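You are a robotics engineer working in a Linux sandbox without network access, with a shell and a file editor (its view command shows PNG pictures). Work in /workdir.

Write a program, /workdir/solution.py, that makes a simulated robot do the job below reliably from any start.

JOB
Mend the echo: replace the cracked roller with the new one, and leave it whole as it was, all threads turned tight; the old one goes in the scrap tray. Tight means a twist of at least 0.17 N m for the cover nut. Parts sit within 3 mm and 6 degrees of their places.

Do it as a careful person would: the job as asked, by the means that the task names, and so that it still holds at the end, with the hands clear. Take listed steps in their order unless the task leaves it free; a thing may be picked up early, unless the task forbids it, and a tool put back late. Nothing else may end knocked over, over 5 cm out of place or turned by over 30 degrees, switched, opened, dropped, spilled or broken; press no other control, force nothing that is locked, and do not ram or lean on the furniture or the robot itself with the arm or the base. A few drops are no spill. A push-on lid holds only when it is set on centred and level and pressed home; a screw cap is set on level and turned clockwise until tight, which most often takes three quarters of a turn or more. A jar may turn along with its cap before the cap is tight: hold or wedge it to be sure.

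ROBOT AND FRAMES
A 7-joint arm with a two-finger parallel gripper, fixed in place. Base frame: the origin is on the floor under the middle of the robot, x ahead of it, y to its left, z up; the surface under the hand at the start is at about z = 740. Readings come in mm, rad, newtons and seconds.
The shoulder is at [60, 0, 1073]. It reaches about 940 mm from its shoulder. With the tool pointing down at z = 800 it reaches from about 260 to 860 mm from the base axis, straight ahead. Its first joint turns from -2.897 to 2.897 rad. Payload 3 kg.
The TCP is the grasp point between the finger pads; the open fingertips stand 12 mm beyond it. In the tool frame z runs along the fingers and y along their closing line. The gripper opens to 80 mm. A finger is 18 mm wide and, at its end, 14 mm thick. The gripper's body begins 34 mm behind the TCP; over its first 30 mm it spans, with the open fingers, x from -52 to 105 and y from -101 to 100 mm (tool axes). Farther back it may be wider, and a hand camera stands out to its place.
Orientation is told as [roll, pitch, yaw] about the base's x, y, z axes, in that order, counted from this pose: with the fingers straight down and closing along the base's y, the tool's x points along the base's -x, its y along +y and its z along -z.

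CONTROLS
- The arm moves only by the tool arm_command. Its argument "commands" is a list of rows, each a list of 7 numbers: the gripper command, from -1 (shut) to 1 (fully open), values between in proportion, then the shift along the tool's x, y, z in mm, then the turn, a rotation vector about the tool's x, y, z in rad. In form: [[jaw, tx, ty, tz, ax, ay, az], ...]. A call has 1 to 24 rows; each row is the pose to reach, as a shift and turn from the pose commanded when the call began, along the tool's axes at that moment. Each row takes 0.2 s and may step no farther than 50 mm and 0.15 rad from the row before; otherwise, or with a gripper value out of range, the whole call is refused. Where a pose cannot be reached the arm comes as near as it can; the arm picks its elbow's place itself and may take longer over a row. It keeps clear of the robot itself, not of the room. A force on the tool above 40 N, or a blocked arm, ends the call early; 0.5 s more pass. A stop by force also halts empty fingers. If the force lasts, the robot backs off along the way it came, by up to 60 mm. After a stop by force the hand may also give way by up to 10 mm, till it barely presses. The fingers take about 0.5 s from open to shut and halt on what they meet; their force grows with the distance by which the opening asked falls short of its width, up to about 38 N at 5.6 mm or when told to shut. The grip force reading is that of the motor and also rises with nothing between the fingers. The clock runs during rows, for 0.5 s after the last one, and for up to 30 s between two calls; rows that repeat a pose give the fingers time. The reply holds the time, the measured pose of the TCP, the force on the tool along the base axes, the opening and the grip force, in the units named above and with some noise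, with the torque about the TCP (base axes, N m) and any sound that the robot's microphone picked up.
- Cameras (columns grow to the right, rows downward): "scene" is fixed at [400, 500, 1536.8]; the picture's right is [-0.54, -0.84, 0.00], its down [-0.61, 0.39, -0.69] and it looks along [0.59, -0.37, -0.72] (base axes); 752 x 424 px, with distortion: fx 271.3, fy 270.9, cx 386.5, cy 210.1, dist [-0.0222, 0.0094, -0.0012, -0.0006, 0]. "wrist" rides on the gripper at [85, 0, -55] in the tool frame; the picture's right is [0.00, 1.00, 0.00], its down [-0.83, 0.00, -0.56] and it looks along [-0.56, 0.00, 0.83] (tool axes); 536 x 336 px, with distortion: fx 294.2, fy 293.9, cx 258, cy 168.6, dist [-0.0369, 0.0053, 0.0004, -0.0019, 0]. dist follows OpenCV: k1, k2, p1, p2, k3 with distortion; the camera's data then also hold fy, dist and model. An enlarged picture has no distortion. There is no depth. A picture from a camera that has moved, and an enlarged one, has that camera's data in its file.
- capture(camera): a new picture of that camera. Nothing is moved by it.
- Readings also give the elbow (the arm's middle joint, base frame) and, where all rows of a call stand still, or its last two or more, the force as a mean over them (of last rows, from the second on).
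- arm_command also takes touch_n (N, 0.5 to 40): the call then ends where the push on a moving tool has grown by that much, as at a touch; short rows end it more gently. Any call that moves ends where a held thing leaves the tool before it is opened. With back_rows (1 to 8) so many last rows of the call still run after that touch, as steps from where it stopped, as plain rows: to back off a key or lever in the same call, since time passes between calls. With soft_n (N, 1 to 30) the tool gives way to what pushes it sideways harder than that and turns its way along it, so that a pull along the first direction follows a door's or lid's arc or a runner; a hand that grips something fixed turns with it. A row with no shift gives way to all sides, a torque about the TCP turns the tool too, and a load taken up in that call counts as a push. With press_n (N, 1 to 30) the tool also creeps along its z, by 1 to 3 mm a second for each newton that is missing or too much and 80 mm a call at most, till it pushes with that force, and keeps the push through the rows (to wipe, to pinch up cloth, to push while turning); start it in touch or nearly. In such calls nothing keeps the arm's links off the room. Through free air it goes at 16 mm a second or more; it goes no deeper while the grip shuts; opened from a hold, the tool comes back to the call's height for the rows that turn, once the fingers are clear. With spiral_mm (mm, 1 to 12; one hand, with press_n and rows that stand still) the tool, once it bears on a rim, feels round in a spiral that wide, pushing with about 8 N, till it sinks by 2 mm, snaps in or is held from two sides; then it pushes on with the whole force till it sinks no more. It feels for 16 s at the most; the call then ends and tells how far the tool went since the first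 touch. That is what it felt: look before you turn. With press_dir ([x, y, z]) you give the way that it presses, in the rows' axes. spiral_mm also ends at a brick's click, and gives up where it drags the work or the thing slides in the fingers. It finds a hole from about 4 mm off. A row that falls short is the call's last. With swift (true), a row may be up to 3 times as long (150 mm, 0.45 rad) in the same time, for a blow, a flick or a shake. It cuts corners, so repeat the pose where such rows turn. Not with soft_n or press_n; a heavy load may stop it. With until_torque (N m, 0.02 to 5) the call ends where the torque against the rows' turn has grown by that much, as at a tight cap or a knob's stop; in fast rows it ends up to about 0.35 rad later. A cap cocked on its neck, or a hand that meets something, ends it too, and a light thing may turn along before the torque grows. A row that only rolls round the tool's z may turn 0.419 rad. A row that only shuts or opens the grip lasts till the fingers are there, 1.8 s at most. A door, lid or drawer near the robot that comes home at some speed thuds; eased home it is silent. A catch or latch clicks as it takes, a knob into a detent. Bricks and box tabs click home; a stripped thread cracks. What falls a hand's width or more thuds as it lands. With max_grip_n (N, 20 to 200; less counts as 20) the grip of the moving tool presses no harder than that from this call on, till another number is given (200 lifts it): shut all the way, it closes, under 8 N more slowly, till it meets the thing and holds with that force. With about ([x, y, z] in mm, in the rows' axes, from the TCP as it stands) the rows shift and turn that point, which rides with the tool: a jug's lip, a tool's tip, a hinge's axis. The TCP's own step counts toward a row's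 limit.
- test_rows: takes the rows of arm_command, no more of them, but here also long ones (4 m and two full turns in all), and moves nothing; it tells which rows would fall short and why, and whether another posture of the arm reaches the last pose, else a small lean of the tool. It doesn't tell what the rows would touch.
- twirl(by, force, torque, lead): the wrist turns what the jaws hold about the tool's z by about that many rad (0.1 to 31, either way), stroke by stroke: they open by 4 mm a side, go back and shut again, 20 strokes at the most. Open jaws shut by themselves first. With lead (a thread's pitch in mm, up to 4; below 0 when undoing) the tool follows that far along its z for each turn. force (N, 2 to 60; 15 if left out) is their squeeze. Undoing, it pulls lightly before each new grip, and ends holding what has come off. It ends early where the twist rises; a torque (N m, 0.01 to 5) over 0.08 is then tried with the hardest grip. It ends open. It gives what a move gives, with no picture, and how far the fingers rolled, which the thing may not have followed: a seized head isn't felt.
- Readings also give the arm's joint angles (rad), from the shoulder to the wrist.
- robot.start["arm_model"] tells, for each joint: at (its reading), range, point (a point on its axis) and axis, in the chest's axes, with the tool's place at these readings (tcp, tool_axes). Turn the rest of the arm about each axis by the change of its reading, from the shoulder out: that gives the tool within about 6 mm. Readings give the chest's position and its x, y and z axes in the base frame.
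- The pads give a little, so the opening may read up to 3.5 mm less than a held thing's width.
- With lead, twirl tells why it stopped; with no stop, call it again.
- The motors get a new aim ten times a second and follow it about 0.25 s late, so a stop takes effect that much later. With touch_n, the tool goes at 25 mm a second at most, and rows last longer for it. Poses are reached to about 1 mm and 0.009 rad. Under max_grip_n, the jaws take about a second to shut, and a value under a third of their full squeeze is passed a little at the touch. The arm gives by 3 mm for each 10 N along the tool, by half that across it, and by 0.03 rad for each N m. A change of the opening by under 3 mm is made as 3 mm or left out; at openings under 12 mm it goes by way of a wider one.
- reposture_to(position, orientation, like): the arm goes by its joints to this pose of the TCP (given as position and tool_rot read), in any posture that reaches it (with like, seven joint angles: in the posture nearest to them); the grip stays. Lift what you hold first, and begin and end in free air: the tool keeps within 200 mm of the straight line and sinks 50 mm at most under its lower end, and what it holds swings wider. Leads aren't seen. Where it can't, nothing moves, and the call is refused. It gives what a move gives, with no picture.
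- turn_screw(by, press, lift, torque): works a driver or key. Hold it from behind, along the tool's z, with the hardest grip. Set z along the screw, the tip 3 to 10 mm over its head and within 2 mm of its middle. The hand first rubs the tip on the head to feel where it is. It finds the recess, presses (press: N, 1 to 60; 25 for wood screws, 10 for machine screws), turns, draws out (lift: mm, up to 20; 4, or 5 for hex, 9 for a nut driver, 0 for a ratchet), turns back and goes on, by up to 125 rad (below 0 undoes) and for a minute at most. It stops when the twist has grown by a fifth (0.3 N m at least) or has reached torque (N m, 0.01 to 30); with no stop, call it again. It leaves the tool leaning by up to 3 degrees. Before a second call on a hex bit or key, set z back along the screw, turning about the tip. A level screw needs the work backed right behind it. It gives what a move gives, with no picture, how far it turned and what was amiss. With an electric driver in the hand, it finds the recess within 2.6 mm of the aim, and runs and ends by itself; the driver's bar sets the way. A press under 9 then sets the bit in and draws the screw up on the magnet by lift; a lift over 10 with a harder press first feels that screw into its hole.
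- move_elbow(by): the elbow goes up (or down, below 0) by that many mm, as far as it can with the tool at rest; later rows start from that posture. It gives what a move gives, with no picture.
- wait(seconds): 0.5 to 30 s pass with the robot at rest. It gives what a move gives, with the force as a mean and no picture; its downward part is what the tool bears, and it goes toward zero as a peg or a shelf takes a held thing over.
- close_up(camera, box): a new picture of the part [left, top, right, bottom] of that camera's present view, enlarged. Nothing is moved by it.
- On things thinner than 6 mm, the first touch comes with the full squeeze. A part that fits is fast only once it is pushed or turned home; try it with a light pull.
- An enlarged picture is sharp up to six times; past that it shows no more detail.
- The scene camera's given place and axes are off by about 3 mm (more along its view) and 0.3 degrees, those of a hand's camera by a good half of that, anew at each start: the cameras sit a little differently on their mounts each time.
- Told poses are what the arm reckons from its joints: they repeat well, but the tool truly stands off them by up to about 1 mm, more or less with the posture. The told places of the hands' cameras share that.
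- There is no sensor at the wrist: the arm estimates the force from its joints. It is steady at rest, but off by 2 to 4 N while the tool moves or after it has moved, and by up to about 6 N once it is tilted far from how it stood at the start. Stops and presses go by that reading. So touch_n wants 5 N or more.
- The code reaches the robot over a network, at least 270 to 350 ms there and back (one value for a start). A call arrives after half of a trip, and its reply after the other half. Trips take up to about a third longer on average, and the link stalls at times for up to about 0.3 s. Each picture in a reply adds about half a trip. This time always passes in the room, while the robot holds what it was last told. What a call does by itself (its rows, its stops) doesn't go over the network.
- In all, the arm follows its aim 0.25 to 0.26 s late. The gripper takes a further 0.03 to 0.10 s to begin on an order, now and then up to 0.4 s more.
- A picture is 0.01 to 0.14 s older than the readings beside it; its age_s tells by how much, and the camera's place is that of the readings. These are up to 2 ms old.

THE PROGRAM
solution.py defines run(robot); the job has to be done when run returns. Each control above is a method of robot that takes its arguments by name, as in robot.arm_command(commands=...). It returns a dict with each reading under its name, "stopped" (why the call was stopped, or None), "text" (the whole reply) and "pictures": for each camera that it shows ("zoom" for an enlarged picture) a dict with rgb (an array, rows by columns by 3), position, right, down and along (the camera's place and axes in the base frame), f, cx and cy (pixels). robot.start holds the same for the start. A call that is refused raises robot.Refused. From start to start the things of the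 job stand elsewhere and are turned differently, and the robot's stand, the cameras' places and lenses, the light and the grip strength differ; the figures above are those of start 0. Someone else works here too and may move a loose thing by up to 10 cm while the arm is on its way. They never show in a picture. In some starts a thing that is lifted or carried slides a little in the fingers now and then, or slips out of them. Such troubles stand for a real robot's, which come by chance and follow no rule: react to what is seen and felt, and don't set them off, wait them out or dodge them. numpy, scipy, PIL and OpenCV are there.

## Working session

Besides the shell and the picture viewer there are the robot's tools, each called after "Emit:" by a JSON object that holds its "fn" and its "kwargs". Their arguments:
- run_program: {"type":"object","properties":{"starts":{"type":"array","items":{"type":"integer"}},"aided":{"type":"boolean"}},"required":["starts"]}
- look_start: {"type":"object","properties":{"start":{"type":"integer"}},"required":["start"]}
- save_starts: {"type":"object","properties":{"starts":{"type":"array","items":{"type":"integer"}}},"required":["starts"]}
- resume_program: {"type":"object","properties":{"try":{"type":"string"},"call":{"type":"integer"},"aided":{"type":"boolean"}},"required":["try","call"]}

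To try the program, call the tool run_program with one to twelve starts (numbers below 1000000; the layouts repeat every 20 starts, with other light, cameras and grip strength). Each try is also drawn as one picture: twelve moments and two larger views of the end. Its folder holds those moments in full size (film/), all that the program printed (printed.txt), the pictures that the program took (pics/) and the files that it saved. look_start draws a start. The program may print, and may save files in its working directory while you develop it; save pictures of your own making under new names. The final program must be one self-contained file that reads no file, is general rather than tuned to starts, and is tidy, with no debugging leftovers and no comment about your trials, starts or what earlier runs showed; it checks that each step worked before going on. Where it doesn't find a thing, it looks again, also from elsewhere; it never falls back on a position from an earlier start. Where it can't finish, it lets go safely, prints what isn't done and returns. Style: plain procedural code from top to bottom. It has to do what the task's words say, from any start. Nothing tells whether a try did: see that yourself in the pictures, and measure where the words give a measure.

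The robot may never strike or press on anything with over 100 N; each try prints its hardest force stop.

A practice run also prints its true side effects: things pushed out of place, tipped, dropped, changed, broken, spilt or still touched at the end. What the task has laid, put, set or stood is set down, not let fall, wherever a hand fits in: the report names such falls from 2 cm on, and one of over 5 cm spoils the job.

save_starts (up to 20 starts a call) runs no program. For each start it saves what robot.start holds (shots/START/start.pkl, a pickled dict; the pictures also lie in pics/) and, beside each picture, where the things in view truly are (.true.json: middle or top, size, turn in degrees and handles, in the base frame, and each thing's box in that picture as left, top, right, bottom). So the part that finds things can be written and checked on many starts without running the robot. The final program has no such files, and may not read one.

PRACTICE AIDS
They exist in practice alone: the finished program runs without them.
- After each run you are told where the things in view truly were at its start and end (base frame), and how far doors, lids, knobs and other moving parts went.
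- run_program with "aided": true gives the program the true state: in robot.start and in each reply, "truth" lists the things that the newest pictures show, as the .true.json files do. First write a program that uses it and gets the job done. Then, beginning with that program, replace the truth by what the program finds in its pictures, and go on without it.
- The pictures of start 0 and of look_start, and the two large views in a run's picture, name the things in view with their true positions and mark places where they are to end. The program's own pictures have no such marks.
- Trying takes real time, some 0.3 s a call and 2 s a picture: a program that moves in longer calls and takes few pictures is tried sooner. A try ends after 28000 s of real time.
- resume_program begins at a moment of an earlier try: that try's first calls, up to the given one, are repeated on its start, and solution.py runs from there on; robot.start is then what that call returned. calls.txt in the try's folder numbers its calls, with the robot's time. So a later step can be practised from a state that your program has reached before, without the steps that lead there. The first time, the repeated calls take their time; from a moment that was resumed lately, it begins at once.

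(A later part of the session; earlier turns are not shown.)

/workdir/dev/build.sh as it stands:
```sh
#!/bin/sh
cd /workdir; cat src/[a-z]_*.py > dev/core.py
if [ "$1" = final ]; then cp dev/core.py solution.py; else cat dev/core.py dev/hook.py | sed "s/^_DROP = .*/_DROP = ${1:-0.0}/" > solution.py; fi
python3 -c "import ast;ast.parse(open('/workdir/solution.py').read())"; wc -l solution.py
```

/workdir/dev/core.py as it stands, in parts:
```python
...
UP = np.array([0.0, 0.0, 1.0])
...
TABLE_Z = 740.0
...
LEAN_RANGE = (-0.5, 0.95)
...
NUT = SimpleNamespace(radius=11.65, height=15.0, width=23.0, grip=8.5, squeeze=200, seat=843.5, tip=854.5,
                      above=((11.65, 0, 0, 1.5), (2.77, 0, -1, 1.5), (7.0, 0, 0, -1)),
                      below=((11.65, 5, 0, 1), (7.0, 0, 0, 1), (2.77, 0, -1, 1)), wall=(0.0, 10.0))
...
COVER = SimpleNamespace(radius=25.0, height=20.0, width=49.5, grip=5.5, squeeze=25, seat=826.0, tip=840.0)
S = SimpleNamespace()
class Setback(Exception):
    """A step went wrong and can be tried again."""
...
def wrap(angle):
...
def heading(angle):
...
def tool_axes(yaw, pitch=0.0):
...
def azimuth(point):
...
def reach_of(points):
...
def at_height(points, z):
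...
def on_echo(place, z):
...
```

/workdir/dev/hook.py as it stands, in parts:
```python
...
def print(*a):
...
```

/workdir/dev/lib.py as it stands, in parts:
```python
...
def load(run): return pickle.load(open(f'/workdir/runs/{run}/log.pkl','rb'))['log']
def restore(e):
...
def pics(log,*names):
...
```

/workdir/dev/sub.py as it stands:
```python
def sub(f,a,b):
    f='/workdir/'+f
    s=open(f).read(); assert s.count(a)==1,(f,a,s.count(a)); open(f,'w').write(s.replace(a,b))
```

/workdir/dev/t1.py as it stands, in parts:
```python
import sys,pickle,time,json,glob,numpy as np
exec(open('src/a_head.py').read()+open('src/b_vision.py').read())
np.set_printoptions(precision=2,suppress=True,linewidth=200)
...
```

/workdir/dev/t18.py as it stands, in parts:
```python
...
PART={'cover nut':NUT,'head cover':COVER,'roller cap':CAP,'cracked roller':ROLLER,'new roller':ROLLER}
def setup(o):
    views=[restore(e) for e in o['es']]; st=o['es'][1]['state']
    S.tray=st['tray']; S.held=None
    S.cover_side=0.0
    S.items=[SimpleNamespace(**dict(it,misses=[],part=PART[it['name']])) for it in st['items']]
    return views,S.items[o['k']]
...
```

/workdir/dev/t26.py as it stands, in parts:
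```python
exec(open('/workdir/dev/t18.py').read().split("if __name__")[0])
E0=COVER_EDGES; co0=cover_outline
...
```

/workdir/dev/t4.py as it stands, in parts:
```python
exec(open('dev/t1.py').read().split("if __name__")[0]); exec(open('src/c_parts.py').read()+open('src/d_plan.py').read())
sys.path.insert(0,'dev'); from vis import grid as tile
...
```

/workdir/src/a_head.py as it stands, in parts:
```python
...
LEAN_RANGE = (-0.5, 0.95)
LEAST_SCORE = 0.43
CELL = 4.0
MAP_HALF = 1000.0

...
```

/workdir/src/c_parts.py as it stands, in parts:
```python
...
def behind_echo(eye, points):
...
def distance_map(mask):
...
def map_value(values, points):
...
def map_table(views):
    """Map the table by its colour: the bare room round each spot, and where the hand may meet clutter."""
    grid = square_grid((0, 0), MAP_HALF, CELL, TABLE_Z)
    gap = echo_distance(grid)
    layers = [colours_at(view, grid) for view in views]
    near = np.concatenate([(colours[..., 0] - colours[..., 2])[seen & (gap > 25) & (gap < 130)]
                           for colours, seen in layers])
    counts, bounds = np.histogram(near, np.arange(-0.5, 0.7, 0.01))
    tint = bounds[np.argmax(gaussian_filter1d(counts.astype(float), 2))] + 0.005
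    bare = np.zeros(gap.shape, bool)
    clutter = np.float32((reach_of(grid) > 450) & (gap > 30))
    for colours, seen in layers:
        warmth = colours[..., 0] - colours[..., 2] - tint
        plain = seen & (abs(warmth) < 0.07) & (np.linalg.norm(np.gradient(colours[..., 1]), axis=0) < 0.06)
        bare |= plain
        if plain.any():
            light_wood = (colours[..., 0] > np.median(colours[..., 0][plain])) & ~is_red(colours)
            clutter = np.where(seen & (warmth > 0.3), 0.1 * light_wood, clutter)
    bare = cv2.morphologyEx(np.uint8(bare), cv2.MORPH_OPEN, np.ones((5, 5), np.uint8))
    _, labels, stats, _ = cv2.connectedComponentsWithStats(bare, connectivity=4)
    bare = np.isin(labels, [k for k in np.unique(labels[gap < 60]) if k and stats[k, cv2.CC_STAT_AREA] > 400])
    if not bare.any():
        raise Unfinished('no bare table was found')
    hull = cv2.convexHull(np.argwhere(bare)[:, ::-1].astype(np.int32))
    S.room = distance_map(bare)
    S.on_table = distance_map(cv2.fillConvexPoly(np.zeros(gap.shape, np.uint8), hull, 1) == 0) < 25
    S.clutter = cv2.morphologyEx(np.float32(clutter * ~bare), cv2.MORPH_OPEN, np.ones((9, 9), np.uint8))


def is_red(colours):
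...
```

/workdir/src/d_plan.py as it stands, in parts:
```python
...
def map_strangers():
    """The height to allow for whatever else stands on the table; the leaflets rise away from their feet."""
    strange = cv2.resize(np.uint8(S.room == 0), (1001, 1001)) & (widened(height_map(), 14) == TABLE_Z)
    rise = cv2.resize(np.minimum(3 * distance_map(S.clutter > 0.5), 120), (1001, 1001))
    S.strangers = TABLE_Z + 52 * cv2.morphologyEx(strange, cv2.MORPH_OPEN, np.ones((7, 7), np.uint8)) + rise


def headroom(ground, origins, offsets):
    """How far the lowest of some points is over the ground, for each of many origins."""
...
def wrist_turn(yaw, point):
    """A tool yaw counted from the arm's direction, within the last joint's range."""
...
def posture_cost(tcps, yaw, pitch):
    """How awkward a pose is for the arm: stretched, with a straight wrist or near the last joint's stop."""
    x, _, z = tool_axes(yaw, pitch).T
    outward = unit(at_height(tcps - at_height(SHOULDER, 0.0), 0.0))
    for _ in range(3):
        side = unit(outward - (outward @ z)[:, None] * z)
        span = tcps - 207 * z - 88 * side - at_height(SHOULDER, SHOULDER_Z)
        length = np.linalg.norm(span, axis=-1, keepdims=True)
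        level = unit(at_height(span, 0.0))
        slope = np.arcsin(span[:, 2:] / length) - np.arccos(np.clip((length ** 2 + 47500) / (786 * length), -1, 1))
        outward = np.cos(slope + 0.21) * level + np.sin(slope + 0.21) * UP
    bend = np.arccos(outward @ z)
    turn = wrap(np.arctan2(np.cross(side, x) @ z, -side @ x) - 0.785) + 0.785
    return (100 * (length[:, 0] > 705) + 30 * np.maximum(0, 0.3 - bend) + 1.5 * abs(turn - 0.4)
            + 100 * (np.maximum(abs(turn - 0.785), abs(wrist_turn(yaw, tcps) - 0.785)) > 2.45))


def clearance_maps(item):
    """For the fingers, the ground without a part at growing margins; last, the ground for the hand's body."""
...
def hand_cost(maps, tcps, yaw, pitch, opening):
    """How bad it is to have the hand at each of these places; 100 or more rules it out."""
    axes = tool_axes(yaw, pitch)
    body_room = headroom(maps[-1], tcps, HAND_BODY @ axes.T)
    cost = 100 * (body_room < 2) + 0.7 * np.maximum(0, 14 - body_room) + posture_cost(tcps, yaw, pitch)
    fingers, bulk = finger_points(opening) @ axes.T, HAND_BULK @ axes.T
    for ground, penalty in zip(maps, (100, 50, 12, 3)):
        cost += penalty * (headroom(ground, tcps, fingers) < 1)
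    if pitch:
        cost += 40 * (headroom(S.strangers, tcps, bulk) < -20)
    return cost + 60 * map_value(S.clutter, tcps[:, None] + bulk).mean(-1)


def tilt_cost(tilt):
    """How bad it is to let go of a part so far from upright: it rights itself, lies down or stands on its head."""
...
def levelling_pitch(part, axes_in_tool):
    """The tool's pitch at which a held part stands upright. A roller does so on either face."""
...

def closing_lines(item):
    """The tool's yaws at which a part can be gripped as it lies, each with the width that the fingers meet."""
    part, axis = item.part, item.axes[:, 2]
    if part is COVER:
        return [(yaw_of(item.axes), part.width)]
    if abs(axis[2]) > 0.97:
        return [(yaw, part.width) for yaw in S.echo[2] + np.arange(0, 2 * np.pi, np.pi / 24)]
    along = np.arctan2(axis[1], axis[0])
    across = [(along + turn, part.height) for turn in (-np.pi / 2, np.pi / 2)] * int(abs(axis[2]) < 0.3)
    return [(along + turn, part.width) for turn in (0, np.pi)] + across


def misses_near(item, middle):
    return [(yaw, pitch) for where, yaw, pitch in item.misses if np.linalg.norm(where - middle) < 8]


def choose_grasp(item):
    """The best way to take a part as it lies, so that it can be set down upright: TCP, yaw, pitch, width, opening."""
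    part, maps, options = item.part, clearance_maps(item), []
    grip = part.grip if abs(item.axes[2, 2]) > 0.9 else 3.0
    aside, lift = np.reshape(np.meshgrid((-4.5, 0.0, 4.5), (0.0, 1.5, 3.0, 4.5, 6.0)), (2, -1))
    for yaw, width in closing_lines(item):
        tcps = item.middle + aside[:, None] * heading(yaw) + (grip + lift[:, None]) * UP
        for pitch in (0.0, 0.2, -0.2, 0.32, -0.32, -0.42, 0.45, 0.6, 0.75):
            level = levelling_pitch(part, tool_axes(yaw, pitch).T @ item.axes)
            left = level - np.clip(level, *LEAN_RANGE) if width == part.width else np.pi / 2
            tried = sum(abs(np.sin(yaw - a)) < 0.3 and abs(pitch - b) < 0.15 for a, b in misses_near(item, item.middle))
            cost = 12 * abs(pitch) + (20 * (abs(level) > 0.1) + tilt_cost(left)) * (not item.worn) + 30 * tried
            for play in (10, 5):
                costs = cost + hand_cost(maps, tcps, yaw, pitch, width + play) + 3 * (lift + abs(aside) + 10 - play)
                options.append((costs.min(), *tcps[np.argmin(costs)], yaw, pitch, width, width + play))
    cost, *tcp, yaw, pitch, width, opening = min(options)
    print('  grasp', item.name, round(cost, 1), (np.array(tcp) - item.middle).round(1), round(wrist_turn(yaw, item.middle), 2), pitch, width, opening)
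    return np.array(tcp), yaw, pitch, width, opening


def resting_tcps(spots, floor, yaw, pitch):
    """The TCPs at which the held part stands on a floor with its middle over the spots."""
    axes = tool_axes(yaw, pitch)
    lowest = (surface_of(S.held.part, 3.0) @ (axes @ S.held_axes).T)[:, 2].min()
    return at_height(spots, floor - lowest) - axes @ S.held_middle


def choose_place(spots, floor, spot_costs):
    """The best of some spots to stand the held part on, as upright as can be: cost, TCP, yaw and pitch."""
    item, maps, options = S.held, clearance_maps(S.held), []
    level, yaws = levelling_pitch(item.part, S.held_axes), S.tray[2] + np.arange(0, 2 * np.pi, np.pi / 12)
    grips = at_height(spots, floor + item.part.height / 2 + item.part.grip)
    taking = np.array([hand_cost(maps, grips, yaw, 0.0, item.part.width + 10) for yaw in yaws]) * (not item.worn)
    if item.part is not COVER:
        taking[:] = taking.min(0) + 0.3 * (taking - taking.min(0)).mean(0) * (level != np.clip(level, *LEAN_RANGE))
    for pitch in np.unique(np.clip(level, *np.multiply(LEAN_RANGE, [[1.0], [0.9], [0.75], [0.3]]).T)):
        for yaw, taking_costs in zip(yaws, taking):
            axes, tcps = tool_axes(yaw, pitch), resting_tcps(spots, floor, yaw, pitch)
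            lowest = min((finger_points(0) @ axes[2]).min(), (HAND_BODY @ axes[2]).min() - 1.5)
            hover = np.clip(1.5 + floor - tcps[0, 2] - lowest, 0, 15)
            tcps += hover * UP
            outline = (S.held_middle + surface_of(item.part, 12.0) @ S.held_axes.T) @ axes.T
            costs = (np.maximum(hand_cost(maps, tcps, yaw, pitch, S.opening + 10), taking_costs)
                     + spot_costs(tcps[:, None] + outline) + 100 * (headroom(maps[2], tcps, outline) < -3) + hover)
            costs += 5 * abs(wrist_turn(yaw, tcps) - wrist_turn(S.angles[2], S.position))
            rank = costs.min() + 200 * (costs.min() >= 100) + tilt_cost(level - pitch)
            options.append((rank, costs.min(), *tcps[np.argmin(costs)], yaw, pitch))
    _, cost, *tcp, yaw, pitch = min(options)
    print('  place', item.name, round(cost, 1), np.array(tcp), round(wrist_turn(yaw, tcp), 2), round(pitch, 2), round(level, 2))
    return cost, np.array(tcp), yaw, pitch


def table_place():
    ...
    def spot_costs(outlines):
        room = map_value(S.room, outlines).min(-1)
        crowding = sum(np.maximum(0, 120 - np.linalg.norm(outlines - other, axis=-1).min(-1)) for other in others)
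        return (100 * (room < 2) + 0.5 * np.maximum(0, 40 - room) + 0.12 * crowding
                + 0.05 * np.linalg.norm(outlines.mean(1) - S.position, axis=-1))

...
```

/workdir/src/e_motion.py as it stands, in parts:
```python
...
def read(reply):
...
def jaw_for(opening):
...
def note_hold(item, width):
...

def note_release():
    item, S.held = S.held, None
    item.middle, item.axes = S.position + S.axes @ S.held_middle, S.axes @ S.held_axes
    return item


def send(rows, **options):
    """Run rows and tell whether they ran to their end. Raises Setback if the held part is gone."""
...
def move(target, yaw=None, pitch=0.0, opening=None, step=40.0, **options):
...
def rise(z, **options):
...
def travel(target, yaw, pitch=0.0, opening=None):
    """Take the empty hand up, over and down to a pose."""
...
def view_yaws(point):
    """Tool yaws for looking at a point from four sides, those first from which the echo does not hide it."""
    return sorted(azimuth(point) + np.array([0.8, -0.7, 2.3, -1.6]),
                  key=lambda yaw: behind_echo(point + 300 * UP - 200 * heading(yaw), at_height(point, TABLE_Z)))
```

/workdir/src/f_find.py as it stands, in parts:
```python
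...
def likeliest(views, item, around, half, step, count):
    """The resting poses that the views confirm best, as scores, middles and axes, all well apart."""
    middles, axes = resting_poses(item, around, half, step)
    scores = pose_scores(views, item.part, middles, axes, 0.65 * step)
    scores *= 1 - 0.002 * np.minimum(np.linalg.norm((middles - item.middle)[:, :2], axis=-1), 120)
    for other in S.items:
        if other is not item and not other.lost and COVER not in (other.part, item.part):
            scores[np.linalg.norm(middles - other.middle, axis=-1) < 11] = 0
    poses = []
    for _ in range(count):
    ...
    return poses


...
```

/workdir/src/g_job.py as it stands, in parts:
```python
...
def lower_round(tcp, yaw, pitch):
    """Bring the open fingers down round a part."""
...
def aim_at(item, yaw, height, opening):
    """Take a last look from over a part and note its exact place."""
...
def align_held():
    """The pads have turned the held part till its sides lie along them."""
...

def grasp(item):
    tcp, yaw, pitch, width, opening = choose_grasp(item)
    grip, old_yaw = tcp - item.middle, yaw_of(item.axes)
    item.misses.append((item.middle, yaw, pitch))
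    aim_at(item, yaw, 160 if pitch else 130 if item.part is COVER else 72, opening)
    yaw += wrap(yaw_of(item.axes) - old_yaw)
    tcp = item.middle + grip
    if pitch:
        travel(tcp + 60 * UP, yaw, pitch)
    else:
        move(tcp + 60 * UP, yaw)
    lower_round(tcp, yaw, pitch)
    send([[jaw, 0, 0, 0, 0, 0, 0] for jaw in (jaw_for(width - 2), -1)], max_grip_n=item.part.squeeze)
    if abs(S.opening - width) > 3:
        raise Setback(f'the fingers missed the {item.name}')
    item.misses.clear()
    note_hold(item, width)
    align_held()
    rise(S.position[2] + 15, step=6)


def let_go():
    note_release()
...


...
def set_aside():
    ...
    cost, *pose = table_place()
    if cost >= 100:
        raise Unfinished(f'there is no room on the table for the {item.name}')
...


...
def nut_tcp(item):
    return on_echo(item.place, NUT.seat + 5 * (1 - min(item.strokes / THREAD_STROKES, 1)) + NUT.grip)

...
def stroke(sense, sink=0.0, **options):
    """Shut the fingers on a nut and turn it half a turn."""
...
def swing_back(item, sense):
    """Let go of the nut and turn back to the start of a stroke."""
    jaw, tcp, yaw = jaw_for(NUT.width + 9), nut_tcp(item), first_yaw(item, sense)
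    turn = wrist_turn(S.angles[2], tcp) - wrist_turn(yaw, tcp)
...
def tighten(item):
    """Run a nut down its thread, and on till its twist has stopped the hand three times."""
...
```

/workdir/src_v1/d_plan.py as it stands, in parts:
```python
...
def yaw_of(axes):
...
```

View /workdir/runs/021_start50/film.png

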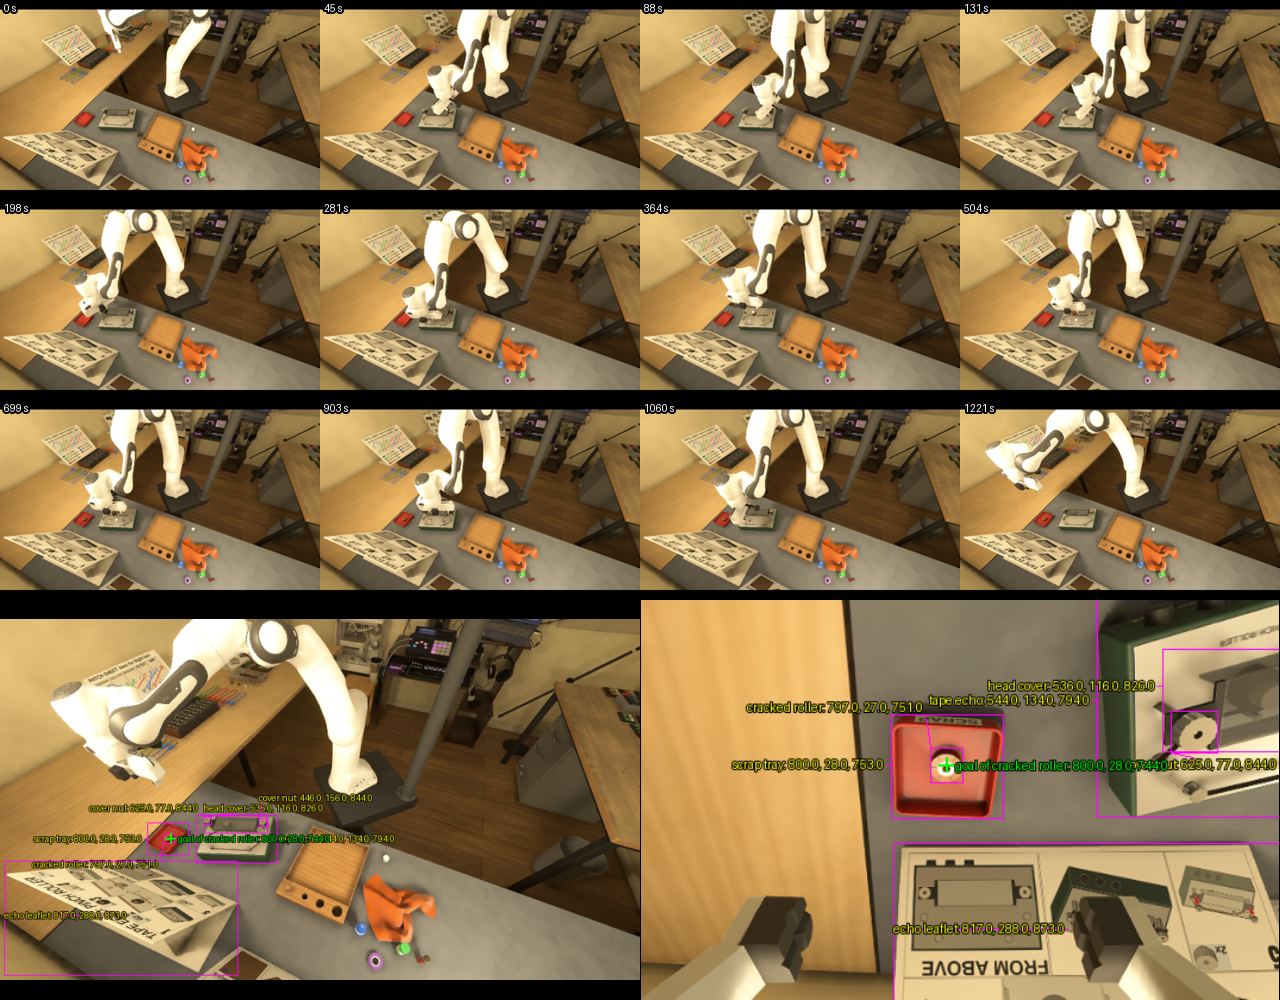

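```bash
cd /workdir; python3 - <<'EOF'
exec(open('dev/sub.py').read())
s=open('src/d_plan.py').read()
a=s.index("def closing_lines"); b=s.index("def misses_near")
s=s[:a]+'''def closing_lines(item):
    """The tool's yaws for gripping a part, each with the part's span between the fingers and the least it may shrink to."""
    part, axis = item.part, item.axes[:, 2]
    if part is COVER:
        return [(yaw_of(item.axes), part.width, part.width)]
    yaws = np.arange(0, 2 * np.pi, np.pi / 24) + (S.echo[2] if abs(axis[2]) > 0.97 else np.arctan2(axis[1], axis[0]))
    slants = [abs(axis @ heading(yaw + np.pi / 2)) for yaw in yaws]
    return [(yaw, part.width * np.sqrt(1 - slant ** 2) + part.height * slant, part.width if slant < 0.14 else part.height)
            for yaw, slant in zip(yaws, slants)]


'''+s[b:]
a=s.index("def choose_grasp"); b=s.index("def resting_tcps")
s=s[:a]+'''def choose_grasp(item):
    """The best way to take a part as it lies, so that it can be set down upright."""
    part, maps, options = item.part, clearance_maps(item), []
    grip = part.grip if abs(item.axes[2, 2]) > 0.9 else 3.0
    aside, lift = np.reshape(np.meshgrid((-4.5, 0.0, 4.5), (0.0, 1.5, 3.0, 4.5, 6.0)), (2, -1))
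    for yaw, span, width in closing_lines(item):
        tcps = item.middle + aside[:, None] * heading(yaw) + (grip + lift[:, None]) * UP
        for pitch in (0.0, 0.2, -0.2, 0.32, -0.32, -0.42, 0.45, 0.6, 0.75):
            level = levelling_pitch(part, tool_axes(yaw, pitch).T @ item.axes) if width == part.width else np.inf
            left = min(abs(level - np.clip(level, *LEAN_RANGE)), np.pi if width == part.width else np.pi / 2)
            tried = sum(abs(np.sin(yaw - a)) < 0.3 and abs(pitch - b) < 0.15 for a, b in misses_near(item, item.middle))
            cost = 12 * abs(pitch) + 1.5 * (span - width) + 30 * tried
            cost += (20 * (abs(level) > 0.1) + tilt_cost(left)) * (not item.worn)
            for play in (10, 5):
                costs = cost + hand_cost(maps, tcps, yaw, pitch, span + play) + 3 * (lift + abs(aside) + 10 - play)
                options.append(SimpleNamespace(cost=costs.min(), offset=tcps[np.argmin(costs)] - item.middle, yaw=yaw,
                                               pitch=pitch, span=span, width=width, opening=span + play))
    best = min(options, key=lambda option: option.cost)
    print('  grasp', item.name, round(best.cost, 1), best.offset.round(1), round(wrist_turn(best.yaw, item.middle), 2), best.pitch, round(best.span), best.width, round(best.opening))
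    return best


'''+s[b:]
s=s.replace('''    rise = cv2.resize(np.minimum(3 * distance_map(S.clutter > 0.5), 120), (1001, 1001))
''','''    rise = cv2.resize(np.minimum(3 * S.clutter_depth, 120), (1001, 1001))
''')
# a slanted grip does not turn an inverted part over
s=s.replace('''            level = levelling_pitch(part, tool_axes(yaw, pitch).T @ item.axes) if width == part.width else np.inf
            left = min(abs(level - np.clip(level, *LEAN_RANGE)), np.pi if width == part.width else np.pi / 2)
''','''            level = levelling_pitch(part, tool_axes(yaw, pitch).T @ item.axes)
            left = level - np.clip(level, *LEAN_RANGE)
''')
s=s.replace('''            cost += (20 * (abs(level) > 0.1) + tilt_cost(left)) * (not item.worn)
''','''            if not item.worn:
                cost += 20 * (abs(level) > 0.1) + tilt_cost(left) if width == part.width else 100 + tilt_cost(level * (abs(item.axes[2, 2]) > 0.8))
''').replace("100 + tilt_cost(level * (abs(item.axes[2, 2]) > 0.8))","95 + 90 * abs(item.axes[2, 2])")
open('src/d_plan.py','w').write(s)
sub('src/c_parts.py','''np.ones((9, 9), np.uint8))
''','''np.ones((9, 9), np.uint8))
    S.clutter_depth = distance_map(S.clutter > 0.5)
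''')
sub('src/e_motion.py','''    """Tool yaws for looking at a point from four sides, those first from which the echo does not hide it."""
    return sorted(azimuth(point) + np.array([0.8, -0.7, 2.3, -1.6]),
                  key=lambda yaw: behind_echo(point + 300 * UP - 200 * heading(yaw), at_height(point, TABLE_Z)))
''','''    """Tool yaws for looking at a point from up to four sides, those first from which the echo does not hide it."""
    eyes = {yaw: point + 300 * UP - 200 * heading(yaw) for yaw in azimuth(point) + np.array([0.8, -0.7, 2.3, -1.6])}
    yaws = [yaw for k, yaw in enumerate(eyes) if k < 2 or map_value(S.clutter_depth, eyes[yaw]) < 90]
    return sorted(yaws, key=lambda yaw: behind_echo(eyes[yaw], at_height(point, TABLE_Z)))
''')
sub('src/f_find.py','''    for other in S.items:
        if other is not item and not other.lost and COVER''','''    scores[(reach_of(middles) > 830) | ~map_value(S.on_table, middles)] = 0
    for other in S.items:
        if other is not item and not other.lost and COVER''')
s=open('src/g_job.py').read()
a=s.index("def grasp(item):"); b=s.index("def let_go")
s=s[:a]+'''def grasp(item):
    grip, old_yaw = choose_grasp(item), yaw_of(item.axes)
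    item.misses.append((item.middle, grip.yaw, grip.pitch))
    aim_at(item, grip.yaw, 160 if grip.pitch else 130 if item.part is COVER else 72, grip.opening)
    tcp, yaw = item.middle + grip.offset, grip.yaw + wrap(yaw_of(item.axes) - old_yaw)
    if grip.pitch:
        travel(tcp + 120 * UP, yaw, grip.pitch)
    else:
        move(tcp + 60 * UP, yaw)
    lower_round(tcp, yaw, grip.pitch)
    send([[jaw, 0, 0, 0, 0, 0, 0] for jaw in (jaw_for(grip.span - 2), -1)], max_grip_n=item.part.squeeze)
    if not grip.width - 3 < S.opening < grip.span + 3:
        raise Setback(f'the fingers missed the {item.name}')
    item.misses.clear()
    note_hold(item, grip.width)
    align_held()
    rise(S.position[2] + 15, step=6)


'''+s[b:]
s=s.replace('''    return on_echo(item.place, NUT.seat + 5 * (1''','''    return at_height(item.middle, NUT.seat + 5 * (1''')
s=s.replace('''    """Let go of the nut and turn back to the start of a stroke."""
''','''    """Let go of the nut, which has drawn the hand towards its axis, and turn back to the start of a stroke."""
    item.middle = at_height((item.middle + S.position) / 2, item.middle[2])
''')
s=s.replace('''                note_release()
                tighten(item)
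''','''                note_release().middle = on_echo(item.place, NUT.seat)
                tighten(item)
''')
open('src/g_job.py','w').write(s)
s=open('dev/t14.py').read()
import re
s=re.sub(r'tcp,yaw,pitch,w,_=choose_grasp\((\w+)\)',r'g=choose_grasp(\1); tcp,yaw,pitch,w=\1.middle+g.offset,g.yaw,g.pitch,g.width',s)
open('dev/t14.py','w').write(s)
sub('dev/t18.py',"    S.cover_side=0.0\n","    S.cover_side=0.0; S.on_table=np.ones((501,501),bool)\n")
EOF
dev/build.sh; sed -n '/^def choose_grasp/,/^def resting_tcps/p' src/d_plan.py
cat > dev/t28.py <<'EOF'
exec(open('/workdir/dev/t18.py').read().split("if __name__")[0])
run,n=sys.argv[1],int(sys.argv[2])
log=load(run); P=pics(log,'find_echo'); views=[restore(e) for i,e in P][:4]
restore(pics(log)[len(P)][1]); S.held=None; S.cover_side=0
map_table(views); e=[e for i,e in pics(log) if i>=n][0]; restore(e); st=e['state']; S.tray=st['tray']
S.items=[SimpleNamespace(**dict(it,misses=[],part=PART[it['name']])) for it in st['items']]; map_strangers()
item=S.items[int(sys.argv[3])]; print(item.middle,item.axes[:,2]); t0=time.time()
for k in range(3):
    g=choose_grasp(item); item.misses.append((item.middle,g.yaw,g.pitch))
print(time.time()-t0)
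EOF
python3 dev/t28.py 021_start45 237 5; python3 dev/t28.py 020_start41 177 3;  python3 dev/t28.py 020_start52 215 3; python3 dev/t28.py 020_start40 248 0; python3 dev/t28.py 020_start48 693 1
```

```text
1456 solution.py
def choose_grasp(item):
    """The best way to take a part as it lies, so that it can be set down upright."""
    part, maps, options = item.part, clearance_maps(item), []
    grip = part.grip if abs(item.axes[2, 2]) > 0.9 else 3.0
    aside, lift = np.reshape(np.meshgrid((-4.5, 0.0, 4.5), (0.0, 1.5, 3.0, 4.5, 6.0)), (2, -1))
    for yaw, span, width in closing_lines(item):
        tcps = item.middle + aside[:, None] * heading(yaw) + (grip + lift[:, None]) * UP
        for pitch in (0.0, 0.2, -0.2, 0.32, -0.32, -0.42, 0.45, 0.6, 0.75):
            level = levelling_pitch(part, tool_axes(yaw, pitch).T @ item.axes)
            left = level - np.clip(level, *LEAN_RANGE)
            tried = sum(abs(np.sin(yaw - a)) < 0.3 and abs(pitch - b) < 0.15 for a, b in misses_near(item, item.middle))
            cost = 12 * abs(pitch) + 1.5 * (span - width) + 30 * tried
            if not item.worn:
                cost += 20 * (abs(level) > 0.1) + tilt_cost(left) if width == part.width else 95 + 90 * abs(item.axes[2, 2])
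            for play in (10, 5):
                costs = cost + hand_cost(maps, tcps, yaw, pitch, span + play) + 3 * (lift + abs(aside) + 10 - play)
                options.append(SimpleNamespace(cost=costs.min(), offset=tcps[np.argmin(costs)] - item.middle, yaw=yaw,
                                               pitch=pitch, span=span, width=width, opening=span + play))
    best = min(options, key=lambda option: option.cost)
    print('  grasp', item.name, round(best.cost, 1), best.offset.round(1), round(wrist_turn(best.yaw, item.middle), 2), best.pitch, round(best.span), best.width, round(best.opening))
    return best


def resting_tcps(spots, floor, yaw, pitch):
[561.4 203.6 755.5] [1.   0.01 0.  ]
  grasp new roller 190.8 [-3.1 -3.2  3. ] 0.41 -0.42 31 14.0 41
  grasp new roller 220.8 [-3.1 -3.2  3. ] 0.41 -0.42 31 14.0 41
  grasp new roller 246.9 [0. 0. 3.] 0.41 0.0 31 14.0 41
2.828590154647827
[650.56 258.1  809.69] [-0.02 -0.02  1.  ]
  grasp roller cap 71.4 [0. 0. 9.] 0.69 0.0 17 17.0 27
  grasp roller cap 74.3 [0. 0. 9.] 1.87 0.0 17 17.0 27
  grasp roller cap 83.0 [ 1.5  4.2 13.5] 0.82 0.45 17 17.0 22
2.936444044113159
[587.37 430.9  811.  ] [ 0.34 -0.94  0.  ]
  grasp roller cap 160.1 [0. 0. 9.] 0.32 0.2 20 12.0 25
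  grasp roller cap 184.5 [0.  0.  4.5] 0.32 0.0 20 12.0 30
  grasp roller cap 190.1 [0. 0. 9.] 0.32 0.2 20 12.0 25
2.8994781970977783
[660.48 477.68 756.81] [0.58 0.64 0.5 ]
  grasp cover nut 187.7 [0. 0. 3.] 0.15 0.0 23 23.0 33
  grasp cover nut 194.6 [0. 0. 3.] 0.15 0.6 23 23.0 33
  grasp cover nut 201.2 [0. 0. 3.] 0.15 0.75 23 23.0 33
2.8188719749450684
[717.29 189.5  753.66] [0.85 0.24 0.46]
  grasp cover nut 178.5 [0. 0. 3.] 3.14 -0.2 23 23.0 33
  grasp cover nut 180.6 [0. 0. 3.] 3.14 0.0 23 23.0 33
  grasp cover nut 187.1 [0. 0. 3.] -0.01 0.2 23 23.0 33
2.8266263008117676
```

```bash
cd /workdir; python3 - <<'EOF'
exec(open('dev/sub.py').read())
sub('src/a_head.py',"LEAST_SCORE = 0.43\n","LEAST_SCORE = 0.43\nRULED_OUT = 1000.0\n")
sub('src/d_plan.py','''    return (100 * (length[:, 0] > 705) + 30 * np.maximum(0, 0.3 - bend) + 1.5 * abs(turn - 0.4)
            + 100 * (np.maximum(abs(turn - 0.785), abs(wrist_turn(yaw, tcps) - 0.785)) > 2.45))''',
'''    beyond = (length[:, 0] > 705) | (np.maximum(abs(turn - 0.785), abs(wrist_turn(yaw, tcps) - 0.785)) > 2.45)
    return RULED_OUT * beyond + 30 * np.maximum(0, 0.3 - bend) + 1.5 * abs(turn - 0.4)''')
sub('src/d_plan.py','''each of these places; 100 or more rules it out."""''','''each of these places."""''')
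sub('src/d_plan.py','cost = 100 * (body_room < 2)','cost = RULED_OUT * (body_room < 2)')
sub('src/d_plan.py','zip(maps, (100, 50, 12, 3))','zip(maps, (RULED_OUT, 50, 12, 3))')
sub('src/d_plan.py','''            if not item.worn:
                cost += 20 * (abs(level) > 0.1) + tilt_cost(left) if width == part.width else 95 + 90 * abs(item.axes[2, 2])
''','''            if width != part.width:
                cost += (95 + 90 * abs(item.axes[2, 2])) * (not item.worn)
            elif not item.worn:
                cost += 20 * (abs(level) > 0.1) + tilt_cost(left)
''')
sub('src/d_plan.py','''    level, yaws = levelling_pitch(item.part, S.held_axes), S.tray[2] + np.arange(0, 2 * np.pi, np.pi / 12)
''','''    square = S.held_width == item.part.width
    level, yaws = levelling_pitch(item.part, S.held_axes) * square, S.tray[2] + np.arange(0, 2 * np.pi, np.pi / 12)
''')
sub('src/d_plan.py','''        taking[:] = taking.min(0) + 0.3 * (taking - taking.min(0)).mean(0) * (level != np.clip(level, *LEAN_RANGE))
''','''        upright = square and LEAN_RANGE[0] <= level <= LEAN_RANGE[1]
        taking[:] = taking.min(0) + (0 if upright else 0.5 * np.minimum(taking, 100).mean(0))
''')
sub('src/d_plan.py','''            costs = (np.maximum(hand_cost(maps, tcps, yaw, pitch, S.opening + 10), taking_costs)
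                     + spot_costs(tcps[:, None] + outline) + 100 * (headroom(maps[2], tcps, outline) < -3) + hover)
            costs += 5 * abs(wrist_turn(yaw, tcps) - wrist_turn(S.angles[2], S.position))
            rank = costs.min() + 200 * (costs.min() >= 100) + tilt_cost(level - pitch)
            options.append((rank, costs.min(), *tcps[np.argmin(costs)], yaw, pitch))
    _, cost, *tcp, yaw, pitch = min(options)
''','''            costs = (hand_cost(maps, tcps, yaw, pitch, S.opening + 10) + taking_costs) / 2 + hover
            costs += spot_costs(tcps[:, None] + outline) + RULED_OUT * (headroom(maps[3], tcps, outline) < -3)
            costs += 5 * abs(wrist_turn(yaw, tcps) - wrist_turn(S.angles[2], S.position)) + tilt_cost(level - pitch)
            options.append((costs.min(), *tcps[np.argmin(costs)], yaw, pitch))
    cost, *tcp, yaw, pitch = min(options)
''')
sub('src/d_plan.py','''            costs = (hand_cost(maps, tcps, yaw, pitch, S.opening + 10) + taking_costs) / 2 + hover
''','''            costs = np.maximum(hand_cost(maps, tcps, yaw, pitch, S.opening + 10), taking_costs) + hover
''')
sub('src/d_plan.py',"        return (100 * (room < 2)","        return (RULED_OUT * (room < 2)")
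sub('src/g_job.py',"    if cost >= 100:","    if cost >= RULED_OUT:")
EOF
dev/build.sh; python3 dev/t28.py 021_start45 237 5; python3 dev/t28.py 020_start52 215 3; python3 dev/t28.py 020_start40 248 0; git diff 2>/dev/null | head -0; sed -n '/^def choose_place/,/^def table_place/p' src/d_plan.py
```

```text
1460 solution.py
[561.4 203.6 755.5] [1.   0.01 0.  ]
  grasp new roller 190.8 [-3.1 -3.2  3. ] 0.41 -0.42 31 14.0 41
  grasp new roller 220.8 [-3.1 -3.2  3. ] 0.41 -0.42 31 14.0 41
  grasp new roller 250.8 [-3.1 -3.2  3. ] 0.41 -0.42 31 14.0 41
2.9017531871795654
[587.37 430.9  811.  ] [ 0.34 -0.94  0.  ]
  grasp roller cap 160.1 [0. 0. 9.] 0.32 0.2 20 12.0 25
  grasp roller cap 184.5 [0.  0.  4.5] 0.32 0.0 20 12.0 30
  grasp roller cap 190.1 [0. 0. 9.] 0.32 0.2 20 12.0 25
2.9738330841064453
[660.48 477.68 756.81] [0.58 0.64 0.5 ]
  grasp cover nut 1087.7 [0. 0. 3.] 0.15 0.0 23 23.0 33
  grasp cover nut 1094.6 [0. 0. 3.] 0.15 0.6 23 23.0 33
  grasp cover nut 1101.2 [0. 0. 3.] 0.15 0.75 23 23.0 33
2.8667497634887695
def choose_place(spots, floor, spot_costs):
    """The best of some spots to stand the held part on, as upright as can be: cost, TCP, yaw and pitch."""
    item, maps, options = S.held, clearance_maps(S.held), []
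    square = S.held_width == item.part.width
    level, yaws = levelling_pitch(item.part, S.held_axes) * square, S.tray[2] + np.arange(0, 2 * np.pi, np.pi / 12)
    grips = at_height(spots, floor + item.part.height / 2 + item.part.grip)
    taking = np.array([hand_cost(maps, grips, yaw, 0.0, item.part.width + 10) for yaw in yaws]) * (not item.worn)
    if item.part is not COVER:
        upright = square and LEAN_RANGE[0] <= level <= LEAN_RANGE[1]
        taking[:] = taking.min(0) + (0 if upright else 0.5 * np.minimum(taking, 100).mean(0))
    for pitch in np.unique(np.clip(level, *np.multiply(LEAN_RANGE, [[1.0], [0.9], [0.75], [0.3]]).T)):
        for yaw, taking_costs in zip(yaws, taking):
            axes, tcps = tool_axes(yaw, pitch), resting_tcps(spots, floor, yaw, pitch)
            lowest = min((finger_points(0) @ axes[2]).min(), (HAND_BODY @ axes[2]).min() - 1.5)
            hover = np.clip(1.5 + floor - tcps[0, 2] - lowest, 0, 15)
            tcps += hover * UP
            outline = (S.held_middle + surface_of(item.part, 12.0) @ S.held_axes.T) @ axes.T
            costs = np.maximum(hand_cost(maps, tcps, yaw, pitch, S.opening + 10), taking_costs) + hover
            costs += spot_costs(tcps[:, None] + outline) + RULED_OUT * (headroom(maps[3], tcps, outline) < -3)
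            costs += 5 * abs(wrist_turn(yaw, tcps) - wrist_turn(S.angles[2], S.position)) + tilt_cost(level - pitch)
            options.append((costs.min(), *tcps[np.argmin(costs)], yaw, pitch))
    cost, *tcp, yaw, pitch = min(options)
    print('  place', item.name, round(cost, 1), np.array(tcp), round(wrist_turn(yaw, tcp), 2), round(pitch, 2), round(level, 2))
    return cost, np.array(tcp), yaw, pitch


def table_place():
```

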